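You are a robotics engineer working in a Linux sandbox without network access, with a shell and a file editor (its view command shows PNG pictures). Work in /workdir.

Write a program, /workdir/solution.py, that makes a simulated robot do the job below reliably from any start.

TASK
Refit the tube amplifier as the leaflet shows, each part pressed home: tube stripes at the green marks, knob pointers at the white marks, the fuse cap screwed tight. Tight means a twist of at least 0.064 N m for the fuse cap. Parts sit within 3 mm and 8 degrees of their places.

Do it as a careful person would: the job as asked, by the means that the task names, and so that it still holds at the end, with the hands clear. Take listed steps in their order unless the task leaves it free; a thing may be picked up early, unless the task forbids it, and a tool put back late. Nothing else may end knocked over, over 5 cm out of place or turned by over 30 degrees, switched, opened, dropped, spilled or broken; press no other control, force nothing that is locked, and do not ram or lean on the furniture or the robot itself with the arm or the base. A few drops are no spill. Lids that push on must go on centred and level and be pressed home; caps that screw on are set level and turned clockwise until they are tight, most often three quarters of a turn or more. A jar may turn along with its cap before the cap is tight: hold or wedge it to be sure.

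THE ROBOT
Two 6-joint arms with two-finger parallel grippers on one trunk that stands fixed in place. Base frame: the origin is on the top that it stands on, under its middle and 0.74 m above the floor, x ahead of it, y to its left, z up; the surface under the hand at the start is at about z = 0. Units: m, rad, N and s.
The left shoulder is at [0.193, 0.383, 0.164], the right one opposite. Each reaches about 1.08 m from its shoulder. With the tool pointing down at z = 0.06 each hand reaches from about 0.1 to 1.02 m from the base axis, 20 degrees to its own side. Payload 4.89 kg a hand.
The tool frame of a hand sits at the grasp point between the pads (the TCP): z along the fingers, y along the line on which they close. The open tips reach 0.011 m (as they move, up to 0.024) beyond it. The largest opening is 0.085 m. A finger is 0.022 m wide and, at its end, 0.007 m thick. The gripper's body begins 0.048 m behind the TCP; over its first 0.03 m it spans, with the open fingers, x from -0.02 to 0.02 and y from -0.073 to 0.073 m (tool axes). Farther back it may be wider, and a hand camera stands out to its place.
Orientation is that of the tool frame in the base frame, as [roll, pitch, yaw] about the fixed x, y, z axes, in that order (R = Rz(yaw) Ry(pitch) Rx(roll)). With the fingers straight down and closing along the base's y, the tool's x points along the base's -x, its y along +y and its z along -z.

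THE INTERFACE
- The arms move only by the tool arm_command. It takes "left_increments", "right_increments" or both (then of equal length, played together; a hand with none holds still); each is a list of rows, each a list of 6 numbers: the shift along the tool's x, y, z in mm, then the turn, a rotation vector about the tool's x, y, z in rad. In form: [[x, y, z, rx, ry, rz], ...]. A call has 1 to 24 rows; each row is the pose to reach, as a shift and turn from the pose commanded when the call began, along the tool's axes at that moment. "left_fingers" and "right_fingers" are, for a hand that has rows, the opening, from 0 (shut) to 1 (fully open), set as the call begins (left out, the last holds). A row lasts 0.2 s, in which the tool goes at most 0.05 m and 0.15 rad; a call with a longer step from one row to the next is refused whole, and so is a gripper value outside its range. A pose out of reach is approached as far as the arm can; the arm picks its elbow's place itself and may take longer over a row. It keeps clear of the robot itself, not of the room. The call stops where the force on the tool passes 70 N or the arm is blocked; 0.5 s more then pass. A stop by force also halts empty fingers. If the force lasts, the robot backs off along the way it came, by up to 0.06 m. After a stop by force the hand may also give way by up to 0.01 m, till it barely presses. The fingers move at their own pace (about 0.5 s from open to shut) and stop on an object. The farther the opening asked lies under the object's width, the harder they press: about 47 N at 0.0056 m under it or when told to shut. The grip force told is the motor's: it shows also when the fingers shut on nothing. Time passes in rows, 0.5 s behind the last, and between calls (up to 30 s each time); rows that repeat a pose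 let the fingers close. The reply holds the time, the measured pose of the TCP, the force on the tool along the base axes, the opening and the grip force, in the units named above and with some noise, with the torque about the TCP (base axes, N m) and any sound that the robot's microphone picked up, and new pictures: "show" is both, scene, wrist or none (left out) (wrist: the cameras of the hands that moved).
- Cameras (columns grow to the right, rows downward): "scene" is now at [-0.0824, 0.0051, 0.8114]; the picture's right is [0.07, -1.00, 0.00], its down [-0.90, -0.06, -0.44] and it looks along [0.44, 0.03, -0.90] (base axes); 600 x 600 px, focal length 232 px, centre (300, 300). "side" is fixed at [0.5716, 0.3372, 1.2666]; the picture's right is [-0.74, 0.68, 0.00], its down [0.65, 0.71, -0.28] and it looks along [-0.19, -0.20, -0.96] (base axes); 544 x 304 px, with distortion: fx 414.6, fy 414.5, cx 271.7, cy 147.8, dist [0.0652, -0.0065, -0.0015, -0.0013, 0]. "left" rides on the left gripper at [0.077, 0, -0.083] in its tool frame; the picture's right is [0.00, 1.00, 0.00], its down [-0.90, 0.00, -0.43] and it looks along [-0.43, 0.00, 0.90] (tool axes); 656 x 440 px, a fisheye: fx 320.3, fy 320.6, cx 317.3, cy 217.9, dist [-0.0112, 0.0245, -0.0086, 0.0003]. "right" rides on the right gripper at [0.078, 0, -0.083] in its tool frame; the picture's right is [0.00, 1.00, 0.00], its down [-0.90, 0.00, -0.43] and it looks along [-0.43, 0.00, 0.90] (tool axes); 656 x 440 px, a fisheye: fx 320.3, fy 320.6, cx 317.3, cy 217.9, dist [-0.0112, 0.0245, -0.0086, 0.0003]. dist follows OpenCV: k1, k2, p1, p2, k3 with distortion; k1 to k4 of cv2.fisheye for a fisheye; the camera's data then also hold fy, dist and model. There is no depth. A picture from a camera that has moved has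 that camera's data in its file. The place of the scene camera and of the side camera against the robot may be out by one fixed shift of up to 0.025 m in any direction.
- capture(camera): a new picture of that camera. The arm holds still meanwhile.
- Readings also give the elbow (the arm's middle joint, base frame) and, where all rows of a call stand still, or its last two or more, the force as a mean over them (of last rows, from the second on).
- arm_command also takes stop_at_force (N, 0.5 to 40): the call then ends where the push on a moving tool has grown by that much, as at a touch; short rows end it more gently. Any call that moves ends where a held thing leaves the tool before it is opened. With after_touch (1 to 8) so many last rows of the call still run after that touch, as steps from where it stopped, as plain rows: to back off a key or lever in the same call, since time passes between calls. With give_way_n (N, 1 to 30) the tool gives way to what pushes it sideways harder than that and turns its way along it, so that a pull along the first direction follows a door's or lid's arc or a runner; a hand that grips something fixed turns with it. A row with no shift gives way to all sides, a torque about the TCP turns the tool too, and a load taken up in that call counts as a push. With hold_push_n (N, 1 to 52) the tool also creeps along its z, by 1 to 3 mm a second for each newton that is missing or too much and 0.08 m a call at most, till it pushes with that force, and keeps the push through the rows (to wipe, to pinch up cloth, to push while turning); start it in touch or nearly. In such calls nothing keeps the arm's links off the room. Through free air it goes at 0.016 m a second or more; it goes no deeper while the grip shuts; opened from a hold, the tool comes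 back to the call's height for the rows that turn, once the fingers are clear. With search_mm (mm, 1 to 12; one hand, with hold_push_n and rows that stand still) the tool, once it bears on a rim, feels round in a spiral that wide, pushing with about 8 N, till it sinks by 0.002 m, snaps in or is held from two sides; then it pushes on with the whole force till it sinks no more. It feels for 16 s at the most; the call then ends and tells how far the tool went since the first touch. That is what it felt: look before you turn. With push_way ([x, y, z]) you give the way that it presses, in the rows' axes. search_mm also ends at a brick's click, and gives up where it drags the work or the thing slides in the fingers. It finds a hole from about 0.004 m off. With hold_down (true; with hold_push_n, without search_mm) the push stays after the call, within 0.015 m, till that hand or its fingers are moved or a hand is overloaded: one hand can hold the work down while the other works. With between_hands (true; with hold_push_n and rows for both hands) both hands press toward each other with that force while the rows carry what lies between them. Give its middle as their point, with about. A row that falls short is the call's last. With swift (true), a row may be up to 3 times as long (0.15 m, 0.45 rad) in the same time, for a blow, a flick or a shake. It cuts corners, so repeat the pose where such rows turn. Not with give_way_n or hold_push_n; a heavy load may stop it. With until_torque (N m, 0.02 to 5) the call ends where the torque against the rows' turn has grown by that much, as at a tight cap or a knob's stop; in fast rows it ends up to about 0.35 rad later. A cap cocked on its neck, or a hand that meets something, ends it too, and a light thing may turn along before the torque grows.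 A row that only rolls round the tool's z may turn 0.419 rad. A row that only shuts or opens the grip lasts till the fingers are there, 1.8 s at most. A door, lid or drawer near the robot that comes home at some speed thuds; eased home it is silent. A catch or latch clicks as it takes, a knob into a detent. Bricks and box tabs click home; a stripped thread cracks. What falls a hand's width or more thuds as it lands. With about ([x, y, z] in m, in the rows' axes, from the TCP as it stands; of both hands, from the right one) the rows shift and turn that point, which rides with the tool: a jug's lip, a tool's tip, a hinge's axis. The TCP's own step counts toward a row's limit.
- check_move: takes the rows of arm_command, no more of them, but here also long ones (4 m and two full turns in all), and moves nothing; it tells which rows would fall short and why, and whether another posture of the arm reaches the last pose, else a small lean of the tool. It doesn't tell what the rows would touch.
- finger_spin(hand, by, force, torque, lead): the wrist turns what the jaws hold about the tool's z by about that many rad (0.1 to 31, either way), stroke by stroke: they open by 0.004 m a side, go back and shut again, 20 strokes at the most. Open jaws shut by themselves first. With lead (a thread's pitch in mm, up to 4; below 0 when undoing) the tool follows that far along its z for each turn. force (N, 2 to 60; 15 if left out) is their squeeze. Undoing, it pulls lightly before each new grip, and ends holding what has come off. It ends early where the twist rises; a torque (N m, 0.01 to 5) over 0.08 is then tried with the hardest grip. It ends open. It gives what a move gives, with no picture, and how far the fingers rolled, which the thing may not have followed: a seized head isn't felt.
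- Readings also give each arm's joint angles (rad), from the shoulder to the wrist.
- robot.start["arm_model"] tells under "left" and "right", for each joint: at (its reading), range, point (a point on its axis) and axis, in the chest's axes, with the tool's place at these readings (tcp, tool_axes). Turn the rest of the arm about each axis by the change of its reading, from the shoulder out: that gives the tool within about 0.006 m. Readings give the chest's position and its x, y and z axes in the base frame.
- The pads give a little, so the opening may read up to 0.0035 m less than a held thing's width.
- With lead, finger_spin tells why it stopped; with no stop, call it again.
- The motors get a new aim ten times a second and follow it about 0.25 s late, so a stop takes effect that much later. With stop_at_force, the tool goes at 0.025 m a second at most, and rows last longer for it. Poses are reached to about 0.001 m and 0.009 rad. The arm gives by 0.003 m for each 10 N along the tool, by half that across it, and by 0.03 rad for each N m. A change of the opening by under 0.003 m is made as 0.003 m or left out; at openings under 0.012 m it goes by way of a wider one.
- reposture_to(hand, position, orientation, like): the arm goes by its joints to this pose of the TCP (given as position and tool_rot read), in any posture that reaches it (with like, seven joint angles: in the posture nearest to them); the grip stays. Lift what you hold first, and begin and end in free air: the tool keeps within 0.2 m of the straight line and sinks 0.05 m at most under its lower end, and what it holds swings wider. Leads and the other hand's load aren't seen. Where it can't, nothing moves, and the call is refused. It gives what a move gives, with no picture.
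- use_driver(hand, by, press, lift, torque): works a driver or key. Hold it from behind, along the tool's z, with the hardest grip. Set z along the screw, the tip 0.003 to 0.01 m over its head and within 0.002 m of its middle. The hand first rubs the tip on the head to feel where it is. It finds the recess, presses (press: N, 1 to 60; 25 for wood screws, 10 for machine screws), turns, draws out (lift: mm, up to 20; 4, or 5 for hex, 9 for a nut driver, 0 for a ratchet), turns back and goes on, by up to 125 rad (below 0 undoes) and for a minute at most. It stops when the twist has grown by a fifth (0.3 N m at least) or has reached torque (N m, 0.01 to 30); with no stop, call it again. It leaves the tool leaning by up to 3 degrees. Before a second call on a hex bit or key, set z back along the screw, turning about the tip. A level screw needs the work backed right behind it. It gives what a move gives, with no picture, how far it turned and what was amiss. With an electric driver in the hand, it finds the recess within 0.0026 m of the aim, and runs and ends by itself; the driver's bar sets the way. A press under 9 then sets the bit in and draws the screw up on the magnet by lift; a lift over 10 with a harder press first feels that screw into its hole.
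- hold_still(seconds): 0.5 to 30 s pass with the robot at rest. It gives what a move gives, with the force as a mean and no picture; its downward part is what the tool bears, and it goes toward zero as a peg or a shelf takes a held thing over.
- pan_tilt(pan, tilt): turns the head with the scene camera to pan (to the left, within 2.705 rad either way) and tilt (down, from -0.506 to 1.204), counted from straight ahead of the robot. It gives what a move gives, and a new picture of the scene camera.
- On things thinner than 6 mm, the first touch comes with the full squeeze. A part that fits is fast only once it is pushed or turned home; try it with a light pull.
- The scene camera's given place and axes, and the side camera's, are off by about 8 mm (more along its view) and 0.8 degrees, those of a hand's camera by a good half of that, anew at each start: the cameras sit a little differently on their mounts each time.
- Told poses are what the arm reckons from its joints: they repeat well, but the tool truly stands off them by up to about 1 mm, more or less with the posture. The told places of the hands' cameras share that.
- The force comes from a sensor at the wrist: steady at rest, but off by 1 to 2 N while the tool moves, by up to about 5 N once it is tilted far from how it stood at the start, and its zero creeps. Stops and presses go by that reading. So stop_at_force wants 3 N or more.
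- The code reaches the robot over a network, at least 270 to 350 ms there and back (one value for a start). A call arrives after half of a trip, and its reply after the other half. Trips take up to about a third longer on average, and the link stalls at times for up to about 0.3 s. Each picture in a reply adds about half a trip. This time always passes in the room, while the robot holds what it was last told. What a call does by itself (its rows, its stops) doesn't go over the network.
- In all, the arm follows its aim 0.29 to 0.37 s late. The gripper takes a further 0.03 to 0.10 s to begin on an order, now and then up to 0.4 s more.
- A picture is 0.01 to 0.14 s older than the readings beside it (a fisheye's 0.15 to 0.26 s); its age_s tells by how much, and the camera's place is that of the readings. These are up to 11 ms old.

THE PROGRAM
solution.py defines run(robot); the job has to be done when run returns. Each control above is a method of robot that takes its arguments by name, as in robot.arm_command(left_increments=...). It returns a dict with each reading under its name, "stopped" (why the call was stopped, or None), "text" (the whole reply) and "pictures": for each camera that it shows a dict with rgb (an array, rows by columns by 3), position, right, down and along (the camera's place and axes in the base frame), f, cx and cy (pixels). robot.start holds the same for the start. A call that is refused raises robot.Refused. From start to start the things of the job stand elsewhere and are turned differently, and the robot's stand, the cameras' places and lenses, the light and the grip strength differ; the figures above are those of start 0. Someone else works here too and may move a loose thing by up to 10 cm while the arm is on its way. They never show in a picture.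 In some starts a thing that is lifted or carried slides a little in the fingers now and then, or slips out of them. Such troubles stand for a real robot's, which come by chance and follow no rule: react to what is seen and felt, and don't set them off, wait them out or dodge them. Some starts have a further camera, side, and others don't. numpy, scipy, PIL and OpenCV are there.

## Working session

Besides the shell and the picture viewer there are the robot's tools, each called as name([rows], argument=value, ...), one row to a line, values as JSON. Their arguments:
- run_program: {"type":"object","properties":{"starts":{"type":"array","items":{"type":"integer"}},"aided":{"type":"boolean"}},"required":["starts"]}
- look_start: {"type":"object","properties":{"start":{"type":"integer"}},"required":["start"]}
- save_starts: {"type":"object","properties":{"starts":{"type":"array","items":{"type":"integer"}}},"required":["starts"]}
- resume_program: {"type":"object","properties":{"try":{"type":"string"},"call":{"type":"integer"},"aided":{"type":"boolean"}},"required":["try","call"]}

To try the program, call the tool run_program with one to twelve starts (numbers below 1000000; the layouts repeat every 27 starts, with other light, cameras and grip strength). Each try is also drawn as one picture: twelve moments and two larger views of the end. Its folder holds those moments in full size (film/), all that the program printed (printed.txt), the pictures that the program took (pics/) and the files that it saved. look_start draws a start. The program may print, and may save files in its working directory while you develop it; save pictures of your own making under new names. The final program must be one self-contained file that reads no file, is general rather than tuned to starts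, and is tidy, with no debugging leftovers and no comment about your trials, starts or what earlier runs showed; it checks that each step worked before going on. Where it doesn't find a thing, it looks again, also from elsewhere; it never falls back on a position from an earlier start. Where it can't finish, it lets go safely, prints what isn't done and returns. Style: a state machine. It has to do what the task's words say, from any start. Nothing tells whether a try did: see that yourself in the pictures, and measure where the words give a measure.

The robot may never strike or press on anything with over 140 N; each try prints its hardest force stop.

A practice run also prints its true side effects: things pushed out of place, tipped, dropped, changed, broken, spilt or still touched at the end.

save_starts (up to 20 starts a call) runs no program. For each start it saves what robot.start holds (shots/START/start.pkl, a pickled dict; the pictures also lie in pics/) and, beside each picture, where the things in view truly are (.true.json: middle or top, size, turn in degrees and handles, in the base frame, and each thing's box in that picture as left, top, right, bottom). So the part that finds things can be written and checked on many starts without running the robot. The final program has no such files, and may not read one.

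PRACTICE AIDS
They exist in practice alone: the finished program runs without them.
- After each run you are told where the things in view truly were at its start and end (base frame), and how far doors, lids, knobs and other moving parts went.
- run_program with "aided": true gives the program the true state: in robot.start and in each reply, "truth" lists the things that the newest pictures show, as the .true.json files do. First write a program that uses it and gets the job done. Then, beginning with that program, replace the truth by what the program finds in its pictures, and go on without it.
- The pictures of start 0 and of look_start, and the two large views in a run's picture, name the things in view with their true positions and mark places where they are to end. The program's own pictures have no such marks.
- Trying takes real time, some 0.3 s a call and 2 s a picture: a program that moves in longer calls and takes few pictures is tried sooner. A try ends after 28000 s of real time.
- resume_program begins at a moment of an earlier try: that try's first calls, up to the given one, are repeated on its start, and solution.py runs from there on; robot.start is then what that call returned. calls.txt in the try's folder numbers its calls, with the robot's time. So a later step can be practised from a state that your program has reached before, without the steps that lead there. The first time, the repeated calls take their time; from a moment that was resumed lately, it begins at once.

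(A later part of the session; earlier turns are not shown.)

```bash
cd /workdir; cat src/j_plan.py
```

```text
# ---------------------------------------------------------------- planning

# How far over a part's foot the TCP lies when the part hangs from the fingers, and where they may take it from the side.
TOP_GRIP = {"brown tube": 0.084, "black tube": 0.088, "red tube": 0.068, "capacitor": 0.062, "shield can": 0.077,
            "fuse": 0.0435, "fuse cap": 0.0355, "knob": 0.03}
SIDE_GRIPS = {"brown tube": (25, 45, 70), "black tube": (42, 34, 26, 50, 58, 66, 74, 82), "red tube": (22, 30, 38, 46, 54),
              "capacitor": (16, 10, 22, 30, 38, 46, 52), "shield can": (28, 20, 12, 36, 46, 56, 68)}
MARK_HEADING = {"knob": 0.0, **dict.fromkeys(TUBES, np.pi)}
STRIPE_IN_VIEW = np.radians(50)
SPARES = (16 * MM, 11 * MM, 7 * MM)
RELEASE_SPARE, APPROACH, STAND_OFF = 7 * MM, 0.04, 0.06
ROOMY, TIGHT, DETOUR = 6 * MM, 1.2 * MM, 5.0
MEETING_PLACES = np.array([(0.31, 0.0, 0.31), (0.27, 0.0, 0.33), (0.35, 0.0, 0.35)])
FLOOR = Frame(np.zeros(3), 0.0).box((-1000, -1500, -100), (1500, 1500, -3))
UNSURVEYED = [Frame(np.zeros(3), 0.0).box(*corners) for corners in (((280, -700, 0), (900, 700, 190)), ((610, -700, 0), (900, 700, 280)))]


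def cheapest(options, extra_cost):
    """Of pairs (cost, option), the option that costs least once its extra cost is added, and that total."""
    best, least = None, np.inf
    for cost, option in sorted(options, key=lambda pair: pair[0]):
        if cost >= least:
            break
        total = cost + extra_cost(option)
        if total < least:
            best, least = option, total
    return best, least


def crowding(obstacles, *poses):
    """What it costs to bring a gripper so near to the obstacles; infinite where it would touch them."""
    for pitch, pose in product((20, 7), poses):
        if obstacles.room(pose.points(pitch), TIGHT) < TIGHT:
            return np.inf
    return 3 * (1 - min(obstacles.room(pose.points(7), ROOMY) for pose in poses) / ROOMY) ** 2


def hangs(load):
    """Whether a load points out of the fingers, foot first."""
    return load.axis[2] < -0.9


def mark_in_view(load):
    """Whether the hand's camera sees the mark of a hanging load."""
    return load.mark is not None and (load.kind == "knob" or abs(heading(load.mark)) < STRIPE_IN_VIEW)


def top_grip(hand, part, toward, spare=0.0, tilt=0.0):
    """A grip along a part's axis, with the camera on the side toward this direction."""
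    pose = Pose(hand, part.at(TOP_GRIP[part.kind]), frame_about(-part.axis, toward) @ turn(Y, tilt))
    return replace(pose, opening=grip_width(part.relative(pose)) + spare)


def side_grip(hand, part, way):
    """A grip across a part near its foot, with the fingers pointing this way and the camera beyond the foot."""
    pose = Pose(hand, part.at(SIDE_GRIPS[part.kind][0] * MM), frame_about(way, -part.axis)).backed(6 * MM)
    return replace(pose, opening=grip_width(part.relative(pose)) + SPARES[0])


def carrying(hand, load, part, way):
    """The pose that holds a load where this part is.  The camera of a hanging load, or else the fingers, point this way."""
    axes = frame_about(part.axis, way) @ frame_about(load.axis, X if hangs(load) else Z).T
    return Pose(hand, part.middle - axes @ load.middle, axes, grip_width(load))


def placing(hand, load, foot, angle):
    """The pose that holds a load upright with its foot at this point and its mark, or else the camera, toward this heading."""
    axes = turn(Z, angle) @ frame_about(load.axis, X if load.mark is None else load.mark).T
    return Pose(hand, foot - axes @ load.at(0.0), axes, grip_width(load))


def following(pose, before, after):
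    """A pose that was planned for a part, carried along to where the part is now."""
    swing = Rotation.from_rotvec(np.cross(before.axis, after.axis)).as_matrix()
    return replace(pose, position=after.middle + swing @ (pose.position - before.middle), axes=swing @ pose.axes)


def top_grips(part):
    """Ways to grip a standing part, each with its cost."""
    best = np.pi if part.mark is None else heading(part.mark) + np.pi - MARK_HEADING[part.kind]
    return [(0.4 * abs(off) + 0.4 * rank + 5 * abs(tilt), top_grip(hand, part, level(best + off), spare, tilt))
            for hand, off, (rank, spare), tilt in product(HANDS, np.radians(np.arange(-180, 180, 10)), enumerate(SPARES), (0, 0.17, -0.17, 0.35, -0.35))]


def side_grips(part):
    """Ways to grip a lying part, each with its cost.  The camera is best on the side of the foot."""
    grips = []
    for (order, height), flip, tilt, lean in product(enumerate(SIDE_GRIPS[part.kind]), (0, 1), np.radians([0, 15, -15, 30, -30, 45, -45]),
                                                     np.radians([0, 7, -7, 14, -14])):
        pose = Pose(None, part.at(height * MM), turn(part.axis, lean) @ facing(heading(part.axis) + flip * np.pi, tilt))
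        width = grip_width(part.relative(pose.backed(0.01)))
        for rank, spare in enumerate(SPARES):
            lowest = pose(np.array(list(product((-11 * MM, 11 * MM), (width + spare) / 2 * np.array([-1, 1]) + (-7 * MM, 7 * MM), [finger_reach(width)]))))
            depth = max(6 * MM, (3.2 * MM - lowest[:, 2].min()) / -pose.axes[2, 2])
            if depth < 17.5 * MM:
                cost = 0.1 * order + 0.8 * flip + abs(tilt) + 3 * abs(lean) + 0.4 * rank
                grips += [(cost, replace(pose.backed(depth), hand=hand, opening=width + spare)) for hand in HANDS]
    return grips


def can_take_over(load):
    """Whether a grip from the side leaves the other hand room at the part's top."""
    holder, taker = Pose(None, np.zeros(3), np.eye(3), grip_width(load) + RELEASE_SPARE), top_grip(None, load, Z, SPARES[0])
    return crowding(Obstacles(holder.boxes()), taker, taker.backed(APPROACH)) < 1


class Planner:
    """Chooses poses for the hands that the arms can reach and that keep clear of what is on the bench."""

    def __init__(self, bench):
        self.bench, self.out_of_reach = bench, []
        self.resting = {hand: [Obstacles(link_solids(hand, joints) + poses_at(hand, joints)[0].boxes()) for joints in REST_POSTURES] for hand in HANDS}

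    def solids(self, leave_out=None):
        if self.bench.rack is None:
            return UNSURVEYED + POST + [FLOOR]
        return self.bench.solids(leave_out) + [FLOOR, self.bench.amplifier.box((450, -1500, 0), (600, 1500, 1500))]

    def obstacles(self, leave_out=None):
        return Obstacles(self.solids(leave_out))

    def clear_rests(self, *poses):
        """The rest postures in which the other arm keeps clear of these poses."""
        hand, joints = poses[0].hand, np.array([pose.joints for pose in poses])
        points = np.array([pose.points(20) for pose in poses])
        return (posture for posture, arm in zip(REST_POSTURES, self.resting[other(hand)])
                if min(arm.room(points, 1.0), arm.link_room(hand, joints, 1.0).min()) > TRAVEL_MARGIN)

    def can_reach(self, obstacles, *poses):
        if any(pose.joints is None for pose in poses):
            return False
        hand, joints = poses[0].hand, np.array([pose.joints for pose in poses])
        return (all(failed.hand != hand or np.abs(joints - failed.joints).max(1).min() > 0.25 for failed in self.out_of_reach)
                and self_room(hand, joints).min() > SELF_MARGIN and obstacles.link_room(hand, joints, ROOMY).min() > 0
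                and any(True for _ in self.clear_rests(*poses)))

    def cost(self, obstacles, *poses):
        """What it costs to go to these poses of one hand; infinite where it can't."""
        if poses[0].joints is None:
            return np.inf
        cost = crowding(obstacles, *poses)
        if cost == np.inf or not self.can_reach(obstacles, *poses, poses[-1].shifted(0.05 * Z)):
            return np.inf
        return cost + max(0.0, 1.5 * (poses[0].position * MIRROR[poses[0].hand])[1])

    def lifted(self, pose, load):
        """The lowest pose over this one from which the hand can travel."""
        obstacles, points = self.obstacles(), carried_points(pose.opening, load)
        for _ in range(12):
            higher = pose.shifted(0.02 * Z)
            if obstacles.room(pose(points), 1.5 * TRAVEL_MARGIN) > TRAVEL_MARGIN or higher.joints is None:
                break
            pose = higher
        return pose

    def viewpoint(self, part, angle, tilt, in_sight):
        """A pose from which a camera looks closely at a part, about toward this heading, or None."""
        obstacles, options = self.obstacles(), []
        for hand, off, distance, steeper in product(HANDS, np.radians(np.arange(-180, 180, 20)), (0.18, 0.22, 0.27, 0.33), (0.0, 0.25)):
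            axes = facing(angle + off, tilt + steeper)
            pose = Pose(hand, part.middle - axes @ (CAMERA_PLACE + distance * CAMERA_AXES[:, 2]), axes)
            options.append((abs(off) + 6 * distance + steeper, pose))
        targets = np.array([part.at(share * part.shape.length) for share in (0.2, 0.5, 0.8)]) + 0.5 * part.shape.radius * Z

        def extra_cost(pose):
            if obstacles.room(pose.points(20), 0.016) < 0.015:
                return np.inf
            return self.cost(obstacles, pose) + 2 * (1 - in_sight(targets, pose(CAMERA_PLACE)).mean())

        return cheapest(options, extra_cost)[0]

    def overview(self, hand, load):
        """A pose from which the camera sees the amplifier's landmarks past the load, or None."""
        obstacles, amplifier, options = self.obstacles(), self.bench.amplifier, []
        side = 0.6 * amplifier.local(self.bench.seat(load.kind, 0.0))[1]
        for x, off in product((-0.02, 0.03, 0.08), np.radians([0, 25, -25, 50, -50])):
            pose = Pose(hand, amplifier([x, side, 0.2]), facing(amplifier.angle + off, 0.15), grip_width(load))
            options.append((abs(off) + 10 * x, self.lifted(pose, load)))
        return cheapest(options, lambda pose: self.cost(obstacles, pose))[0]

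    def grip(self, part, leave_out):
        """The best grip on a loose part, or None, and its cost.  A grip that doesn't lead on to the seat costs a detour."""
        obstacles = self.obstacles(leave_out)

        def extra_cost(pose):
            cost, load = self.cost(obstacles, pose, pose.backed(APPROACH / 2), pose.backed(APPROACH)), part.relative(pose)
            if cost == np.inf or (self.seating(pose.hand, load, obstacles) if hangs(load) else can_take_over(load)):
                return cost
            return cost + DETOUR

        return cheapest(top_grips(part) if part.is_upright else side_grips(part), extra_cost)

    def seating_cost(self, hand, load, angle, obstacles):
        pose = placing(hand, load, self.bench.seat(load.kind, RELEASE_Z[load.kind]), angle).opened(RELEASE_SPARE)
        return self.cost(obstacles, pose, pose.shifted(0.05 * Z))

    def seating(self, hand, load, obstacles):
        """The headings for placing a load on its seat, or an empty list.  A cap has several, through which it turns clockwise."""
        ahead = self.bench.amplifier.angle
        if load.kind == "fuse cap":
            angles = ahead - np.radians(np.arange(0, 360, 5))
            free = np.tile([self.seating_cost(hand, load, angle, obstacles) < 1.5 for angle in angles], 2)
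            runs = ndimage.find_objects(ndimage.label(free)[0])
            longest = max(runs, key=lambda run: min(free[run].sum(), 20) + np.cos(angles[run[0].start % 72] - ahead - np.pi), default=slice(0))
            return list(np.tile(angles, 2)[longest][:24]) if free[longest].sum() > 3 else []
        if load.kind not in MARK_HEADING:
            options = [(0.5 * abs(off), ahead + np.pi + off) for off in np.radians(np.arange(-180, 180, 10))]
        else:
            options = [(0.0, ahead + MARK_HEADING[load.kind])] if mark_in_view(load) else []
        best = cheapest(options, lambda angle: self.seating_cost(hand, load, angle, obstacles))[0]
        return [] if best is None else [best]

    def meeting(self, hand, load):
        """The pose in which a hand holds its load out and the one in which the other hand would take it, or None.

        The hands form a V: the part slants up toward the one at its top, and the other points down at its side."""
        obstacles, toward = self.obstacles(), MIRROR[hand][1] * (-Y if hangs(load) else Y)
        axis, way = unit(toward + Z), unit(toward - Z)
        for place in MEETING_PLACES:
            part = Part(load.kind, place - load.shape.length / 2 * axis, axis)
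            holding = carrying(hand, load, part, way)
            taking = side_grip(other(hand), part, way) if hangs(load) else top_grip(other(hand), part, way, SPARES[0])
            if all(self.can_reach(obstacles, pose, pose.backed(STAND_OFF)) and crowding(obstacles, pose) == 0 for pose in (holding, taking)):
                return holding, taking
        return None

    def taking(self, holder, part, toward):
        """The grip on the top of a part that the holder holds out, with the camera as near to this side as there is room for."""
        obstacles = Obstacles(holder.opened(RELEASE_SPARE).boxes() + link_solids(holder.hand, holder.joints))
        best = top_grip(other(holder.hand), part, toward, SPARES[0])
        options = [(abs(off), best.rolled(off)) for off in np.radians(np.arange(-180, 180, 10))]

        def extra_cost(pose):
            way = [pose.backed(share * STAND_OFF) for share in (0, 0.5, 1)]
            return crowding(obstacles, *way) if self.can_reach(obstacles, *way) else np.inf

        return cheapest(options, extra_cost)[0]

    def setting_down(self, hand, load):
        """A pose that puts a load in a free hole of the rack or on a bare patch of the table, or None."""
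        bench, obstacles, shape = self.bench, self.obstacles(), load.shape
        if hangs(load) and load.kind in RACK_FLOOR:
            places = [(0.0, standing(load.kind, hole, RACK_FLOOR[load.kind]).middle) for hole in bench.free_holes()]
        else:
            points = table_points(0.02, MAP_STEP)[::12, ::12]
            bare = (ndimage.distance_transform_edt(bench.bare & bench.top) * MAP_STEP)[::12, ::12]
            room = np.minimum(Obstacles(bench.solids()).distances(points, 0.12), bare + 0.03)
            height = shape.length / 2 if hangs(load) else shape.support(shape.resting_rise)
            places = [(20 * (0.12 - clear) + 2 * gap(point, (0.35, 0)), at_height(point, height))
                      for point, clear in zip(points.reshape(-1, 3), room.ravel()) if clear > shape.length / 2 + 0.02]
        options = []
        for (cost, middle), angle in product(sorted(places, key=lambda pair: pair[0])[:150], np.radians(np.arange(-180, 180, 45))):
            axis = Z if hangs(load) else turn(np.cross(level(angle), Z), shape.resting_rise) @ level(angle)
            options.append((cost + 0.1 * abs(angle), carrying(hand, load, Part(load.kind, middle, axis), -level(angle) if hangs(load) else -Z)))
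        return cheapest(options, lambda pose: self.cost(obstacles, pose.opened(SPARES[0]), pose.opened(SPARES[0]).backed(APPROACH)))[0]

    def nudge(self, part):
        """The first and last pose of shut fingers that push a lying part lengthwise to where it can be gripped, and the part there."""
        obstacles = self.obstacles(part)
        body = np.vstack([solid.skin() for solid in part.solids()])
        for distance, skew, end in product(np.arange(0.02, 0.17, 0.02), np.radians([0, 6, -6, 14, -14, 22, -22]), (-1, 1)):
            way = level(heading(end * part.axis) + skew)
            passed = body + np.linspace(0, distance, 9)[:, None, None] * way
            pushed = replace(part, middle=part.middle + distance * way)
            if obstacles.room(passed[passed[..., 2] > 2 * MM], MM) < -3 * MM or not read_map(self.bench.top, pushed.middle):
                continue
            behind = at_height(part.middle - (part.shape.length / 2 + 0.019) * way, 8 * MM)
            options = [(2 * abs(lean) + abs(rake), Pose(hand, behind, turn(np.cross(Z, way), rake) @ facing(heading(way) + side, lean), 0.0).backed(finger_reach(0.0)))
                       for hand, side, lean, rake in product(HANDS, (np.pi / 2, -np.pi / 2), np.radians(np.arange(-30, 31, 6)), np.radians([0, -15, -30]))]
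            stroke = lambda first: [first.shifted(share * (distance + 0.01) * way) for share in np.linspace(0, 1, 5)]
            first = cheapest(options, lambda pose: self.cost(obstacles, *stroke(pose)))[0]
            if first and self.grip(pushed, part)[0]:
                return first, stroke(first)[-1], pushed
        return None
```

```bash
cd /workdir; cat src/l_job.py
```

```text
# ---------------------------------------------------------------- the job

# Where the right hand looks from in a survey, as TCP, heading in degrees and tilt; the left hand mirrors them.
# The first ones lie over the amplifier and serve to calibrate the camera.
SURVEY_VIEWS = [((0.36, -0.01, 0.26), 0, 0.2), ((0.5, -0.02, 0.36), 0, 0.0), ((0.45, -0.03, 0.33), 170, 0.1), ((0.36, 0.1, 0.29), 90, 0.15),
                ((0.35, -0.15, 0.3), 90, 0.15), ((0.26, -0.14, 0.3), 0, 0.15), ((0.2, -0.17, 0.3), 160, 0.15), ((0.36, -0.42, 0.32), 90, 0.2),
                ((0.52, -0.32, 0.33), 0, 0.1), ((0.31, -0.34, 0.32), 0, 0.2), ((0.4, -0.5, 0.32), -60, 0.2)]
CALIBRATION_VIEWS = 6
HOVER_Z = {**{kind: z + 0.012 for kind, z in MOUTH_Z.items()}, "shield can": 0.14, "fuse cap": 0.1}
CLEAR_END = 0.3
TIGHT_TWIST = 0.12
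STEPS_PER_PART = 70


class State(Enum):
    SURVEY = auto()
    CHOOSE = auto()
    INSPECT = auto()
    NUDGE = auto()
    PICK = auto()
    ASSESS = auto()
    PASS_OVER = auto()
    SET_DOWN = auto()
    ALIGN = auto()
    ENTER = auto()
    PRESS = auto()
    SCREW = auto()
    RELEASE = auto()
    RECOVER = auto()
    FINISH = auto()


class Job:
    """The state machine.  Each state is a method that does one step and returns the next state."""

    def __init__(self, robot):
        self.arms, self.bench = Arms(robot), Bench(None)
        self.planner = Planner(self.bench)
        self.random = np.random.default_rng(0)
        self.part, self.views, self.angles = None, [], []
        self.surveys = self.steps = self.stalls = 0

    def run(self):
        state = State.SURVEY
        while state is not State.FINISH and self.steps < STEPS_PER_PART:
            self.steps += 1
            state = self.step(state)
        self.finish()

    def step(self, state):
        try:
            return getattr(self, state.name.lower())()
        except Setback as setback:
            print(f"Setback: {setback}.")
            if isinstance(setback, OutOfReach) and setback.pose.joints is not None:
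                self.planner.out_of_reach.append(setback.pose)
            return State.RECOVER

    @property
    def kind(self):
        """The kind of part that the leaflet asks for next, or None."""
        return next((kind for kind, seats in SEATS.items() if (kind, seats[-1]) not in self.bench.fitted), None)

    @property
    def holder(self):
        return next((hand for hand in HANDS if self.arms.load[hand]), None)

    # ------------------------------------------------------------ moving about

    def rise(self, hand):
        pose = self.arms.pose(hand)
        lifted = self.planner.lifted(pose, self.arms.load[hand])
        if lifted is not pose and self.arms.line(lifted, 0.02):
            raise Setback(f"the {hand} hand could not rise")

    def cross(self, hand, joints, opening=None):
        """Take an arm to a posture through free air."""
        arms = self.arms
        points = carried_points(max(arms.pose(hand).opening, opening or 0), arms.load[hand])
        route = find_route(hand, arms.joints(hand), joints, points, Obstacles(self.planner.solids() + arms.solids(other(hand))))
        if route is None:
            raise OutOfReach(poses_at(hand, joints)[0])
        arms.follow(hand, route, None if arms.load[hand] else opening)

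    def rest(self, hand, postures):
        """Take an arm to the first of these postures, unless it is in one of them."""
        if all(np.abs(self.arms.joints(hand) - posture).max() > 0.1 for posture in postures):
            self.rise(hand)
            self.cross(hand, postures[0])

    def travel(self, goal, *beyond):
        """Take a hand to a pose: up out of the clutter, across and down.  The other arm makes way for it and the poses beyond."""
        if goal.joints is None:
            raise OutOfReach(goal)
        above = self.planner.lifted(goal, self.arms.load[goal.hand])
        self.rise(goal.hand)
        self.rest(other(goal.hand), list(self.planner.clear_rests(above, goal, *beyond)) or REST_POSTURES[-1:])
        self.cross(goal.hand, above.joints, goal.opening)
        if above is not goal:
            self.arms.approach(goal)

    # ------------------------------------------------------------ looking

    def look_around(self, hand):
        views = []
        for place, angle, tilt in SURVEY_VIEWS:
            jitter = self.random.uniform(-1, 1, 4) * (0.03, 0.03, 0.01, 0.5) * (self.surveys > 1)
            pose = Pose(hand, (place + jitter[:3]) * MIRROR[hand], facing((np.radians(angle) + jitter[3]) * MIRROR[hand][1], tilt))
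            if self.planner.can_reach(self.planner.obstacles(), pose):
                self.travel(pose)
                views.append(self.arms.look(hand))
        return views

    def calibrate(self, views):
        """Calibrate both cameras on the empty amplifier, and find it."""
        frames = []
        for hand, camera in self.arms.cameras.items():
            camera.mount, frame, count, scatter = calibrate(views[hand][:CALIBRATION_VIEWS], find_amplifier(views[hand][0]))
            if count < 20 or scatter > 0.5:
                raise Setback(f"the {hand} camera did not make out the amplifier")
            for view in views[hand]:
                view.set_mount(camera.mount)
            camera.table_tint = table_tint(views[hand])
            frames.append(frame)
        self.bench.amplifier = Frame(np.mean([frame.origin for frame in frames], 0), np.mean([frame.angle for frame in frames]))

    def find_amplifier_again(self, views):
        known = self.bench.amplifier
        frame, count = locate(views, known, 6 * MM, known.origin)
        if count < 6:
            frame = fit_plate(views, "deck", DECK_CORNERS, known, 0.06, 0.2)[0]
            frame, count = locate(views, frame, 8 * MM, frame.origin)
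        if count < 6:
            raise Setback("the amplifier was not made out")
        self.bench.amplifier = frame

    def sight(self, hand):
        """Look at the chosen part and refine its pose.  Returns whether it is still there; if not, look for it nearby."""
        bench, part, view = self.bench, self.part, self.arms.look(hand)
        seen = bench.refit(part, [view], 3 * MM)
        if bench.merit(seen) < -0.08 and part.kind != "fuse":
            bench.loose.remove(part)
            bench.mistakes.append(part)
            bench.find_flat([view], TableMap([view], 0.015, bench.large_solids()), 2)
            return False
        self.views = (self.views if gap(seen.middle, part.middle) < 3 * MM else []) + [view]
        if len(self.views) > 1:
            seen = bench.refit(seen, self.views, MM)
        if seen.kind in MARK_HEADING:
            seen = read_mark(seen, view, bench.sight_of(part))
        self.part = bench.loose[bench.loose.index(part)] = seen
        return True

    def measure(self, hand, views):
        """Find out how a hand's load sits in its fingers.  Returns the load in the base frame."""
        pose, expected = self.arms.pose(hand), self.arms.carried(hand)
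        part = fit_held(expected, pose.axes, views, 1.5 * MM)
        if part.kind in MARK_HEADING:
            for view in views:
                part = read_mark(part, view)
        self.arms.load[hand] = part.relative(pose)
        return part

    # ------------------------------------------------------------ the states

    def survey(self):
        """Look over the whole table with both hands, and find the amplifier and the parts."""
        self.surveys += 1
        self.steps += 10
        views = {hand: self.look_around(hand) for hand in HANDS[::-1]}
        if self.bench.amplifier is None:
            self.calibrate(views)
        else:
            self.find_amplifier_again(views["left"] + views["right"])
        self.bench.survey(views["left"] + views["right"])
        return State.CHOOSE

    def choose(self):
        """Choose the part of the next kind that is easiest to grip."""
        if self.kind is None:
            return State.FINISH
        parts = [part for part in self.bench.loose if part.kind == self.kind]
        if not parts:
            return State.SURVEY
        self.part = cheapest([(1.0, part) for part in parts], lambda part: np.clip(self.planner.grip(part, part)[1] - 1, 0, 100))[0]
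        return State.INSPECT

    def inspect(self):
        """Look closely at the chosen part: where it is, where its mark points, and which end is its top."""
        self.views, evidence = [], 0.0
        has_ends = self.part.kind in ("capacitor", "shield can")
        if self.part.is_upright:
            ways = [(0.0, -0.1)] + [(angle, -0.2) for angle in (2.1, -2.1) if self.part.kind in TUBES]
        else:
            ways = [(heading(self.part.axis) + angle, -0.3) for angle in ((0, np.pi) if has_ends else (np.pi / 2, -np.pi / 2))]
        for angle, tilt in ways:
            pose = self.planner.viewpoint(self.part, angle, tilt, self.bench.sight_of(self.part))
            if pose is None or abs(evidence) > CLEAR_END or (self.views and self.part.mark is not None):
                break
            self.travel(pose)
            if not self.sight(pose.hand):
                return State.CHOOSE
            if has_ends:
                evidence += top_evidence(self.part, self.views[-1], self.bench.sight_of(self.part))
        if evidence < 0:
            self.part.axis = -self.part.axis
        return State.PICK

    def nudge(self):
        """Push a part out of a gap where the fingers have no room, or else clear a neighbour away."""
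        bench, part = self.bench, self.part
        push = None if part.is_upright else self.planner.nudge(part)
        if push is None:
            for neighbour in sorted(bench.loose, key=lambda thing: gap(thing.middle, part.middle)):
                if neighbour is not part and gap(neighbour.middle, part.middle) < 0.15 and self.planner.grip(neighbour, neighbour)[0]:
                    self.part = neighbour
                    return State.INSPECT
            bench.mistakes.append(part)
            print(f"There is no way to grip the {part.kind}.")
            return State.SURVEY
        first, last, pushed = push
        self.travel(first, last)
        self.arms.line(last, 4 * MM, stop_at_force=6)
        reached = self.arms.pose(first.hand)
        self.arms.line(reached.shifted(6 * MM * unit(first.position - last.position)))
        self.part = bench.loose[bench.loose.index(part)] = replace(pushed, middle=pushed.middle + (reached.position - last.position) * (1, 1, 0))
        return State.INSPECT

    def pick(self):
        """Take a last look from just over the part, grip it and lift it."""
        planned = self.part
        grip = self.planner.grip(planned, planned)[0]
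        if grip is None:
            return State.NUDGE
        self.travel(grip.backed(APPROACH), grip)
        if not self.sight(grip.hand):
            return State.CHOOSE
        adjusted = following(grip, planned, self.part)
        if np.linalg.norm(adjusted.position - grip.position) > 4 * MM:
            return State.PICK
        self.arms.approach(adjusted)
        self.arms.grip(grip.hand, self.part)
        self.bench.loose.remove(self.part)
        self.rise(grip.hand)
        return State.ASSESS

    def assess(self):
        """Decide by how the load sits whether it can go to its seat or has to be gripped anew."""
        hand = self.holder
        self.measure(hand, [self.arms.look(hand)])
        load = self.arms.load[hand]
        if load.kind != self.kind:
            return State.SET_DOWN
        if not hangs(load):
            return State.PASS_OVER if can_take_over(load) else State.SET_DOWN
        if self.planner.seating(hand, load, self.planner.obstacles()):
            return State.ALIGN
        return State.PASS_OVER if load.kind in SIDE_GRIPS else State.SET_DOWN

    def pass_over(self):
        """Pass the load to the other hand: from a grip at its side to one at its top, or back."""
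        arms, giver, taker = self.arms, self.holder, other(self.holder)
        meeting = self.planner.meeting(giver, arms.load[giver])
        if meeting is None:
            return State.SET_DOWN
        holding, grip = meeting
        if np.linalg.norm(arms.pose(giver).position - holding.position) > 0.01:
            self.travel(holding)
        self.rise(taker)
        self.cross(taker, grip.backed(STAND_OFF).joints, grip.opening)
        views = [arms.look(giver), arms.look(taker)]
        part = self.measure(giver, views)
        if hangs(arms.load[giver]):
            grip = side_grip(taker, part, grip.axes[:, 2])
        elif part.kind not in TUBES and top_evidence(part, views[1]) < -CLEAR_END:
            arms.load[giver].axis = -arms.load[giver].axis
            return State.ASSESS
        else:
            grip = self.planner.taking(arms.pose(giver), part, part.marked_side if part.kind in TUBES else grip.axes[:, 0])
            if grip is None:
                return State.SET_DOWN
        self.cross(taker, grip.backed(STAND_OFF).joints, grip.opening)
        arms.approach(grip)
        arms.grip(taker, part)
        arms.let_go(giver, SPARES[0])
        arms.line(arms.pose(giver).backed(STAND_OFF), 0.02)
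        return State.ASSESS

    def set_down(self):
        """Put the load where it can be gripped in a better way."""
        arms, hand = self.arms, self.holder
        pose = self.planner.setting_down(hand, arms.load[hand])
        if pose is None:
            raise Setback(f"there is no place for the {arms.load[hand].kind}")
        self.travel(pose.shifted(0.025 * Z), pose)
        arms.line(pose.shifted(-2 * MM * Z), 2 * MM, stop_at_force=5)
        self.bench.loose.append(arms.load[hand].moved(pose))
        arms.let_go(hand, SPARES[0])
        arms.line(arms.pose(hand).backed(APPROACH), 0.02)
        return State.CHOOSE

    def align(self):
        """Check where the amplifier stands, hold the load over its seat and measure both in the same picture."""
        arms, bench, hand = self.arms, self.bench, self.holder
        if not self.stalls:
            overview = self.planner.overview(hand, arms.load[hand])
            if overview:
                self.travel(overview)
                bench.amplifier, count = locate([arms.look(hand)], bench.amplifier, 6 * MM, bench.seat(self.kind, 0.0))
        self.angles = self.planner.seating(hand, arms.load[hand], self.planner.obstacles())
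        if not self.angles:
            return State.ASSESS
        self.travel(self.placing(HOVER_Z[self.kind]), self.placing(RELEASE_Z[self.kind]))
        view = arms.look(hand)
        bench.amplifier, count = locate([view], bench.amplifier, 3 * MM, bench.seat(self.kind, 0.0))
        self.measure(hand, [view])
        self.angles = self.planner.seating(hand, arms.load[hand], self.planner.obstacles())
        return State.ENTER if self.angles else State.ASSESS

    def placing(self, z):
        """The pose that holds the load over its seat, with its foot at this height."""
        return placing(self.holder, self.arms.load[self.holder], self.bench.seat(self.kind, z), self.angles[0])

    def depth(self):
        """How far the load's foot is below the mouth of its seat."""
        return self.bench.seat(self.kind, MOUTH_Z[self.kind])[2] - self.arms.carried(self.holder).at(0.0)[2]

    def push(self, force, poses=None, **options):
        """Push the load down with this force while the tool stands still or goes through these poses."""
        pose = self.arms.pose(self.holder)
        return self.arms.play(poses or [pose] * 3, hold_push_n=force, push_way=(-Z @ pose.axes).tolist(), **options)

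    def enter(self):
        """Lower the load till it bears on something."""
        arms, kind = self.arms, self.kind
        arms.snaps = 0
        arms.line(self.placing(HOVER_Z[kind] - 5 * MM), 5 * MM)
        if kind == "shield can":
            arms.approach(self.placing(MOUTH_Z[kind] + 6 * MM))
        arms.line(self.placing(RELEASE_Z[kind] - (0 if kind == "fuse" else 2 * MM)), 2 * MM, stop_at_force=5)
        if kind == "fuse cap":
            return State.SCREW
        if kind == "fuse" and self.depth() > 5 * MM:
            return State.RELEASE
        return State.PRESS

    def press(self):
        """Press the load home, feeling for the way in if it rests on the rim."""
        arms, kind = self.arms, self.kind
        if self.depth() < 4 * MM and kind != "fuse":
            self.push(14)
        if self.depth() < 4 * MM:
            self.push(8 if kind == "fuse" else 14, search_mm=3)
        if self.depth() < 4 * MM:
            self.stalls += 1
            arms.line(self.placing(HOVER_Z[kind]), 5 * MM)
            raise Setback(f"the {kind} did not go into its seat")
        if kind == "fuse":
            return State.RELEASE
        for force in (25, 38, 52):
            self.push(force)
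            if arms.snaps:
                return State.RELEASE
        raise Setback(f"the {kind} did not snap home")

    def screw(self):
        """Turn the cap clockwise, stroke by stroke, till it is tight."""
        arms, hand = self.arms, self.holder
        for _ in range(40):
            z = MOUTH_Z[self.kind] - self.depth()
            stroke = [placing(hand, arms.load[hand], self.bench.seat(self.kind, z), angle) for angle in self.angles]
            slack = arms.twist(hand)
            if self.push(4, stroke, until_torque=TIGHT_TWIST):
                for _ in range(12):
                    if arms.twist(hand) - slack > TIGHT_TWIST:
                        return State.RELEASE
                    arms.play([arms.pose(hand).rolled(0.015)] * 2)
            cap = standing(self.kind, self.bench.seat(self.kind, 0.0), arms.carried(hand).at(0.0)[2])
            arms.let_go(hand, RELEASE_SPARE)
            arms.line(top_grip(hand, cap, level(self.angles[0])))
            arms.grip(hand, cap)
        raise Setback("the fuse cap did not get tight")

    def release(self):
        """Let the fitted part go and lift the hand clear of it."""
        hand, kind = self.holder, self.kind
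        self.arms.let_go(hand, RELEASE_SPARE)
        self.bench.fitted.append((kind, SEATS[kind][sum(fitted == kind for fitted, _ in self.bench.fitted)]))
        self.steps = self.stalls = 0
        self.rise(hand)
        self.arms.look(hand)
        return State.CHOOSE

    def recover(self):
        """Get the hands clear after a setback, and go on from what they hold."""
        arms = self.arms
        for hand in HANDS:
            pose = arms.pose(hand)
            surroundings = Obstacles(self.planner.solids() + arms.solids(other(hand)))
            if not arms.load[hand] and surroundings.room(pose.points(20), 0.02) < 0.015 and pose.backed(APPROACH).joints is not None:
                arms.line(pose.backed(APPROACH), 0.02)
        if self.holder:
            self.rise(self.holder)
            return State.ASSESS
        return State.CHOOSE if self.bench.rack else State.SURVEY

    def finish(self):
        """Put down what is still held, take both arms away, and say what is not done."""
        for _ in range(3):
            if self.holder:
                self.step(State.SET_DOWN)
        for hand in HANDS:
            try:
                self.rest(hand, REST_POSTURES)
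            except Setback as setback:
                print(f"Setback: {setback}.")
        left = [kind for kind, seats in SEATS.items() for seat in seats if (kind, seat) not in self.bench.fitted]
        print(f"Not fitted: {', '.join(left)}." if left else "The amplifier is refitted.")


def run(robot):
    Job(robot).run()
```

```bash
cd /workdir/dev; ls; cat build.sh hook.py rl.py lg.sh ins.py ed.py; cat t26.py
```

```text
amp_views.py
ampfit.pkl
base0.py
build.sh
cache
cam0.py
dry.py
e1.py
e2.py
e3.py
e4.py
e4x.py
e5.py
e6.py
ed.py
exp_base.py
fit_amp.py
hook.py
ins.py
jm0.py
kin0.py
lg.sh
lib.py
mk.sh
mont.py
montage.py
rl.py
sh.py
t1.py
t10.py
t11.py
t12.py
t13.py
t14.py
t15.py
t16.py
t17.py
t18.py
t19.py
t2.py
t20.py
t21.py
t22.py
t23.py
t24.py
t25.py
t26.py
t3.py
t4.py
t5.py
t6.py
t7.py
t8.py
t9.py
tmp.py
#!/bin/bash
# build.sh [final | extra python lines for the wrapper]
cd /workdir
if [ "$1" = final ]; then cat src/*.py > solution.py; else (cat src/*.py dev/hook.py; echo "$1") > solution.py; fi
python -c "import ast;ast.parse(open('solution.py').read())"; python -m pyflakes solution.py 2>/dev/null | head; wc -l solution.py


# ================================================================ development wrapper (not part of the final program)
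import pickle, time, traceback, resource
RESUME = None
STOP_AFTER = None
class Spy:
    def __init__(s, robot):
        s.r, s.start, s.Refused, s.n, s.calls, s.last = robot, robot.start, robot.Refused, 0, {}, robot.start
    def __getattr__(s, name):
        def call(**kw):
            s.n += 1
            try: reply = getattr(s.r, name)(**kw)
            except s.r.Refused as e:
                LOG(f'   #{s.n} REFUSED {e}'); raise
            s.last = reply
            s.calls[s.n] = (name, kw, {k: v for k, v in reply.items() if k != 'pictures'}, {h: {k: v for k, v in p.items() if k != 'rgb'} for h, p in reply['pictures'].items()})
            ex = [x for x in reply['text'].split('\n') if x and not x.startswith(('clock', 'left_', 'right_', 'chest', 'head', 'left joints', 'right joints', 'truth', 'picture'))]
            opts = {k: v for k, v in kw.items() if not k.endswith(('increments', 'push_way', 'camera'))}
            if name == 'arm_command' and (ex or set(opts) - {'left_fingers', 'right_fingers', 'stop_at_force'}):
                h = 'left' if 'left_increments' in kw else 'right'
                ex = [('touch' if 'as much as was asked' in x else x[:230]) for x in ex]
                LOG(f"   #{s.n} {h[0]} {opts} {mm(reply[h + '_position'])} F{reply[h + '_ft_force']} Tz{reply[h + '_wrist_torque'][2]} w{reply[h + '_grip_width'] * 1000:.1f} {ex}")
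            return reply
        return call
def mm(v): return '(' + ' '.join(f'{x * 1000:.1f}' for x in v) + ')'
def dg(v): return 'None' if v is None else f'{np.degrees(heading(v)):.1f}'
def LOG(x):
    with open('log.txt', 'a') as f: f.write(x + '\n')
def plain(x):
    if isinstance(x, (Part, Frame, Camera)): return (type(x).__name__, {k: plain(v) for k, v in x.__dict__.items()})
    if isinstance(x, Pose): return ('Pose', {k: getattr(x, k) for k in ('hand', 'position', 'axes', 'opening')})
    if isinstance(x, list): return [plain(v) for v in x]
    if isinstance(x, dict): return {k: plain(v) for k, v in x.items()}
    return x
def fancy(x):
    if isinstance(x, tuple) and len(x) == 2 and isinstance(x[0], str) and x[0] in ('Part', 'Frame', 'Camera', 'Pose'): return globals()[x[0]](**{k: fancy(v) for k, v in x[1].items()})
    if isinstance(x, list): return [fancy(v) for v in x]
    if isinstance(x, dict): return {k: fancy(v) for k, v in x.items()}
    return x
TNAME = {'brown tube': 'brown based', 'black tube': 'black based', 'red tube': 'red based', 'capacitor': 'capacitor', 'shield can': 'shield can', 'knob': 'knob', 'fuse': 'cartridge', 'fuse cap': 'cap '}
def versus(spy, part):
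    T = [t for t in spy.last.get('truth', []) if TNAME[part.kind] in t['name'] + ' ' and np.linalg.norm(t['centre'] - part.middle) < 0.04]
    if not T: return ''
    t = min(T, key=lambda t: np.linalg.norm(t['centre'] - part.middle))
    return f" | err{mm(part.middle - t['centre'])} yaw{t['yaw']} tilt{t['tilt']}"
def snapshot(job):
    b = job.bench
    return plain(dict(bench={k: v for k, v in b.__dict__.items()}, load=job.arms.load, cameras=job.arms.cameras, out=job.planner.out_of_reach,
                      index=next((k for k, p in enumerate(b.loose) if p is job.part), None),
                      job={k: v for k, v in job.__dict__.items() if k not in ('arms', 'bench', 'planner', 'views') and not callable(v)}))
def restore(job, snap):
    snap = fancy(snap); job.bench.__dict__.update(snap['bench']); job.arms.load, job.arms.cameras, job.planner.out_of_reach = snap['load'], snap['cameras'], snap['out']
    job.__dict__.update(snap['job'])
    if snap['index'] is not None: job.part = job.bench.loose[snap['index']]
def run(robot):
    spy = Spy(robot); job = Job(spy); snaps, events = [], []; first = [None]
    if RESUME:
        n, name, snap = [x for x in pickle.load(open(f'/workdir/runs/{RESUME[0]}/dev.pkl', 'rb'))['snaps'] if x[0] == RESUME[1]][0]
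        restore(job, snap); spy.n = n; first[0] = State[name]
    def save(): pickle.dump(dict(calls=spy.calls, snaps=snaps, events=events), open('dev.pkl', 'wb'))
    step, look, sight, measure, loc, ends = job.step, job.arms.look, job.sight, job.measure, locate, top_evidence
    def step_(state):
        if first[0]: state, first[0] = first[0], None
        if STOP_AFTER and len(job.bench.fitted) >= STOP_AFTER: return State.FINISH
        snaps.append((spy.n, state.name, snapshot(job)))
        LOG(f"#{spy.n} t{job.arms.reading['clock']:.0f} cpu{time.process_time():.0f} {state.name} {job.kind} {len(job.bench.fitted)}" + (f' {mm(job.part.middle)}' if state.name == 'INSPECT' else ''))
        out = step(state)
        if state.name == 'SURVEY': LOG(f"   missing {[(k, job.bench.missing(k)) for k in SEATS if job.bench.missing(k)]} mem{resource.getrusage(0).ru_maxrss // 1024}")
        if state.name in ('ENTER', 'PRESS') and job.holder: LOG(f'   depth {job.depth() * 1000:.1f}')
        if state.name in ('SURVEY', 'RELEASE', 'RECOVER'): save()
        return out
    def look_(hand):
        view = look(hand); view.n = spy.n; return view
    def sight_(hand):
        before = job.part; ok = sight(hand); p = job.part
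        events.append(('sight', [spy.n], plain(before), plain(p), ok))
        LOG(f'   #{spy.n} sight {hand[0]} {ok} d{mm(p.middle - before.middle)} s{p.score:.2f} ax{dg(p.axis)} mark{dg(p.mark)}{'' if p.mark is None else f' z{p.mark[2]:.2f}'}' + versus(spy, p)); return ok
    def measure_(hand, views, *a, **k):
        before = job.arms.load[hand]; p = measure(hand, views, *a, **k); l = job.arms.load[hand]
        events.append(('measure', [v.n for v in views], hand, plain(before), plain(l)))
        LOG(f'   #{spy.n} measure {hand[0]} foot{mm(l.at(0))} d{mm(l.at(0) - before.at(0))} ax{mm(l.axis)} s{p.score:.2f} mark{None if l.mark is None else l.mark.round(2)} world{dg(p.mark)}' + versus(spy, p)); return p
    def loc_(views, amp, *a):
        f, c = loc(views, amp, *a); LOG(f'   locate n{c} d{mm(f.origin - amp.origin)} a{np.degrees(f.angle):.2f}'); return f, c
    def ends_(*a):
        e = ends(*a); LOG(f'   ends {e:.2f}'); return e
    job.step, job.arms.look, job.sight, job.measure = step_, look_, sight_, measure_
    globals().update(locate=loc_, top_evidence=ends_, print=lambda *a: LOG('!! ' + ' '.join(map(str, a))))
    try: job.run()
    except Exception: LOG('!! ' + traceback.format_exc()); raise
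    finally: save()
"""helpers for the folders of dev runs"""
from lib import *
_src=open('/workdir/dev/hook.py').read(); exec(_src[_src.index('def plain'):_src.index('TNAME')])
from PIL import Image
class Run:
    def __init__(s,name):
        s.dir=glob.glob(f'/workdir/runs/{name}')[0]; D=pickle.load(open(s.dir+'/dev.pkl','rb')); s.calls,s.snaps,s.events=D['calls'],D['snaps'],D['events']
        s.cams=fancy(s.snaps[-1][2]['cameras']); s.first=min(s.calls)
        s.caps=[n for n,c in sorted(s.calls.items()) if c[3]]
        s.files=sorted((f for f in glob.glob(s.dir+'/pics/*.png') if not os.path.basename(f).startswith('000')),key=lambda f:int(os.path.basename(f).split('_')[0]))
    def reading(s,n):
        return next(s.calls[k][2] for k in range(n,s.first-1,-1) if k in s.calls and 'clock' in s.calls[k][2])
    def view(s,n):
        (h,pic),=s.calls[n][3].items(); f=s.files[len(s.files)-len(s.caps)+s.caps.index(n)]; assert h in f
        v=mkview(s.cams[h],h,dict(pic,rgb=np.array(Image.open(f).convert('RGB'))),s.reading(n),any(e[0]=='measure' and n in e[1] for e in s.events)); v.n=n; return v
    def snap(s,n):
        return fancy([x for x in s.snaps if x[0]<=n][-1][2])
    def bench(s,n):
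        b=Bench(None); b.__dict__.update(s.snap(n)['bench']); return b
    def event(s,n):
        return [[fancy(x) for x in e] for e in s.events if n in e[1]][-1]
    def part(s,n):
        e=s.event(n)
        if e[0]=='sight': return e[3]
        rd=s.reading(n); h=e[2]
        return e[4].moved(Pose(h,np.array(rd[h+'_position']),Rotation.from_euler('xyz',rd[h+'_tool_rot']).as_matrix()))
    def truth(s,n): return s.calls[n][2].get('truth',[])
if __name__=='__main__':
    R=Run(sys.argv[1]); mode=sys.argv[2]; ns=[int(a) for a in sys.argv[3:]]
    if mode=='full': show([R.view(n).rgb for n in ns],2 if len(ns)<5 else 3,labels=[str(n) for n in ns],scale=1 if len(ns)<5 else 0.75)
    else: show([overlay(R.view(n),R.part(n),r=int(mode),k=max(1,200//int(mode))) for n in ns],4,labels=[str(n) for n in ns])
#!/bin/bash
# lg.sh RUN from to : compact log between two call numbers
awk -v a=$2 -v b=$3 '{ if (match($0,/#[0-9]+/)) n=substr($0,RSTART+1,RLENGTH-1)+0; if (n>=a && n<=b) print }' /workdir/runs/$1/log.txt | sed -e "s/'hold_push_n'/push/; s/'stop_at_force'/stop/; s/'search_mm'/search/; s/the \(right\|left\) tool went since the first touch/went/; s/ cpu[0-9]*//; s/markNone worldNone//; s/^   / /" | cut -c1-${4:-170}
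import re,sys,glob
# one line per insertion
for d in sys.argv[1:]:
  for f in sorted(glob.glob(f'/workdir/runs/{d}/log.txt')):
    print('==',f.split('/')[-2]); m='';cur=None;po=0
    for l in open(f):
        if ' measure ' in l:
            m=re.search(r'ax\(\S+ \S+',l).group(0)[3:]+' '+re.search(r' s\S+',l).group(0)+(l.split('|')[1].rstrip() if '|' in l else ''); h=l.split()[2]
        if 'PASS_OVER' in l: po+=1
        if ' ENTER ' in l: cur=f"{l.split()[0]} {' '.join(l.split()[4:-1])[:7]} {h} p{po} {m} :"; po=0
        elif cur is not None:
            if l.startswith('   depth'): cur+=' '+l.split()[1]
            elif 'hold_push_n' in l and 'until' not in l: cur+=' '+('S' if 'search' in l else 'P')+re.search(r"hold_push_n': (\d+)",l).group(1)+('*' if 'snap' in l else '')
            elif 'until' in l: cur+=' T'
            elif 'snap' in l and not l.startswith('!!'): cur+='*'
            elif re.match(r'#\d+ t\d+ cpu\d+ (RELEASE|RECOVER)',l): print(cur+(' FAIL' if 'RECOVER' in l else '')); cur=None
def sub(f,a,b):
    f=f if '/' in f else '/workdir/src/'+[x for x in __import__('os').listdir('/workdir/src') if x.startswith(f)][0]
    s=open(f).read(); assert s.count(a)==1,(f,s.count(a),a); open(f,'w').write(s.replace(a,b))
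from rl import *
from t24 import TN
import lib
# held fits from the truth + noise, scored against the truth
def cases(runs):
    C=[]
    for run in runs:
        R=Run(run); seen={}
        for e in R.events:
            if e[0]!='measure' or len(e[1])>1: continue
            n=e[1][0]; p=R.part(n); T=[t for t in R.truth(n) if TN[p.kind] in t['name']+' ' and np.linalg.norm(t['centre']-p.middle)<0.007]
            if not T or p.axis[2]<0.6 or not hangs(R.event(n)[4]) or T[0]['tilt']>90: continue
            seen[p.kind]=seen.get(p.kind,0)+1
            if seen[p.kind]<=8: C.append((run,n,R.view(n),p,T[0]))
    return C
def held(part,tool):
    return lambda o:(part.middle + o[:, :3] @ tool.T, Rotation.from_rotvec(o[:, 3:] @ tool.T[:2]).apply(part.axis))
if __name__=='__main__':
    C=cases(sys.argv[1].split(',')); E={}
    for run,n,v,p,t in C:
        q=p
        for _ in range(2): q=polish(q,[v],held(q,v.tool),np.array([3,1,3,20,50])*MM)
        tl=lambda x:np.degrees(np.arccos(min(1,x.axis[2])))-t['tilt']
        E.setdefault(p.kind,[]).append(np.r_[(p.middle-t['centre'])@v.tool*1000,tl(p),(q.middle-t['centre'])@v.tool*1000,tl(q)])
    for k,e in E.items(): print(f'{k:11s}{len(e):3d}',np.mean(e,0).round(1),np.std(e,0).round(1))
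```

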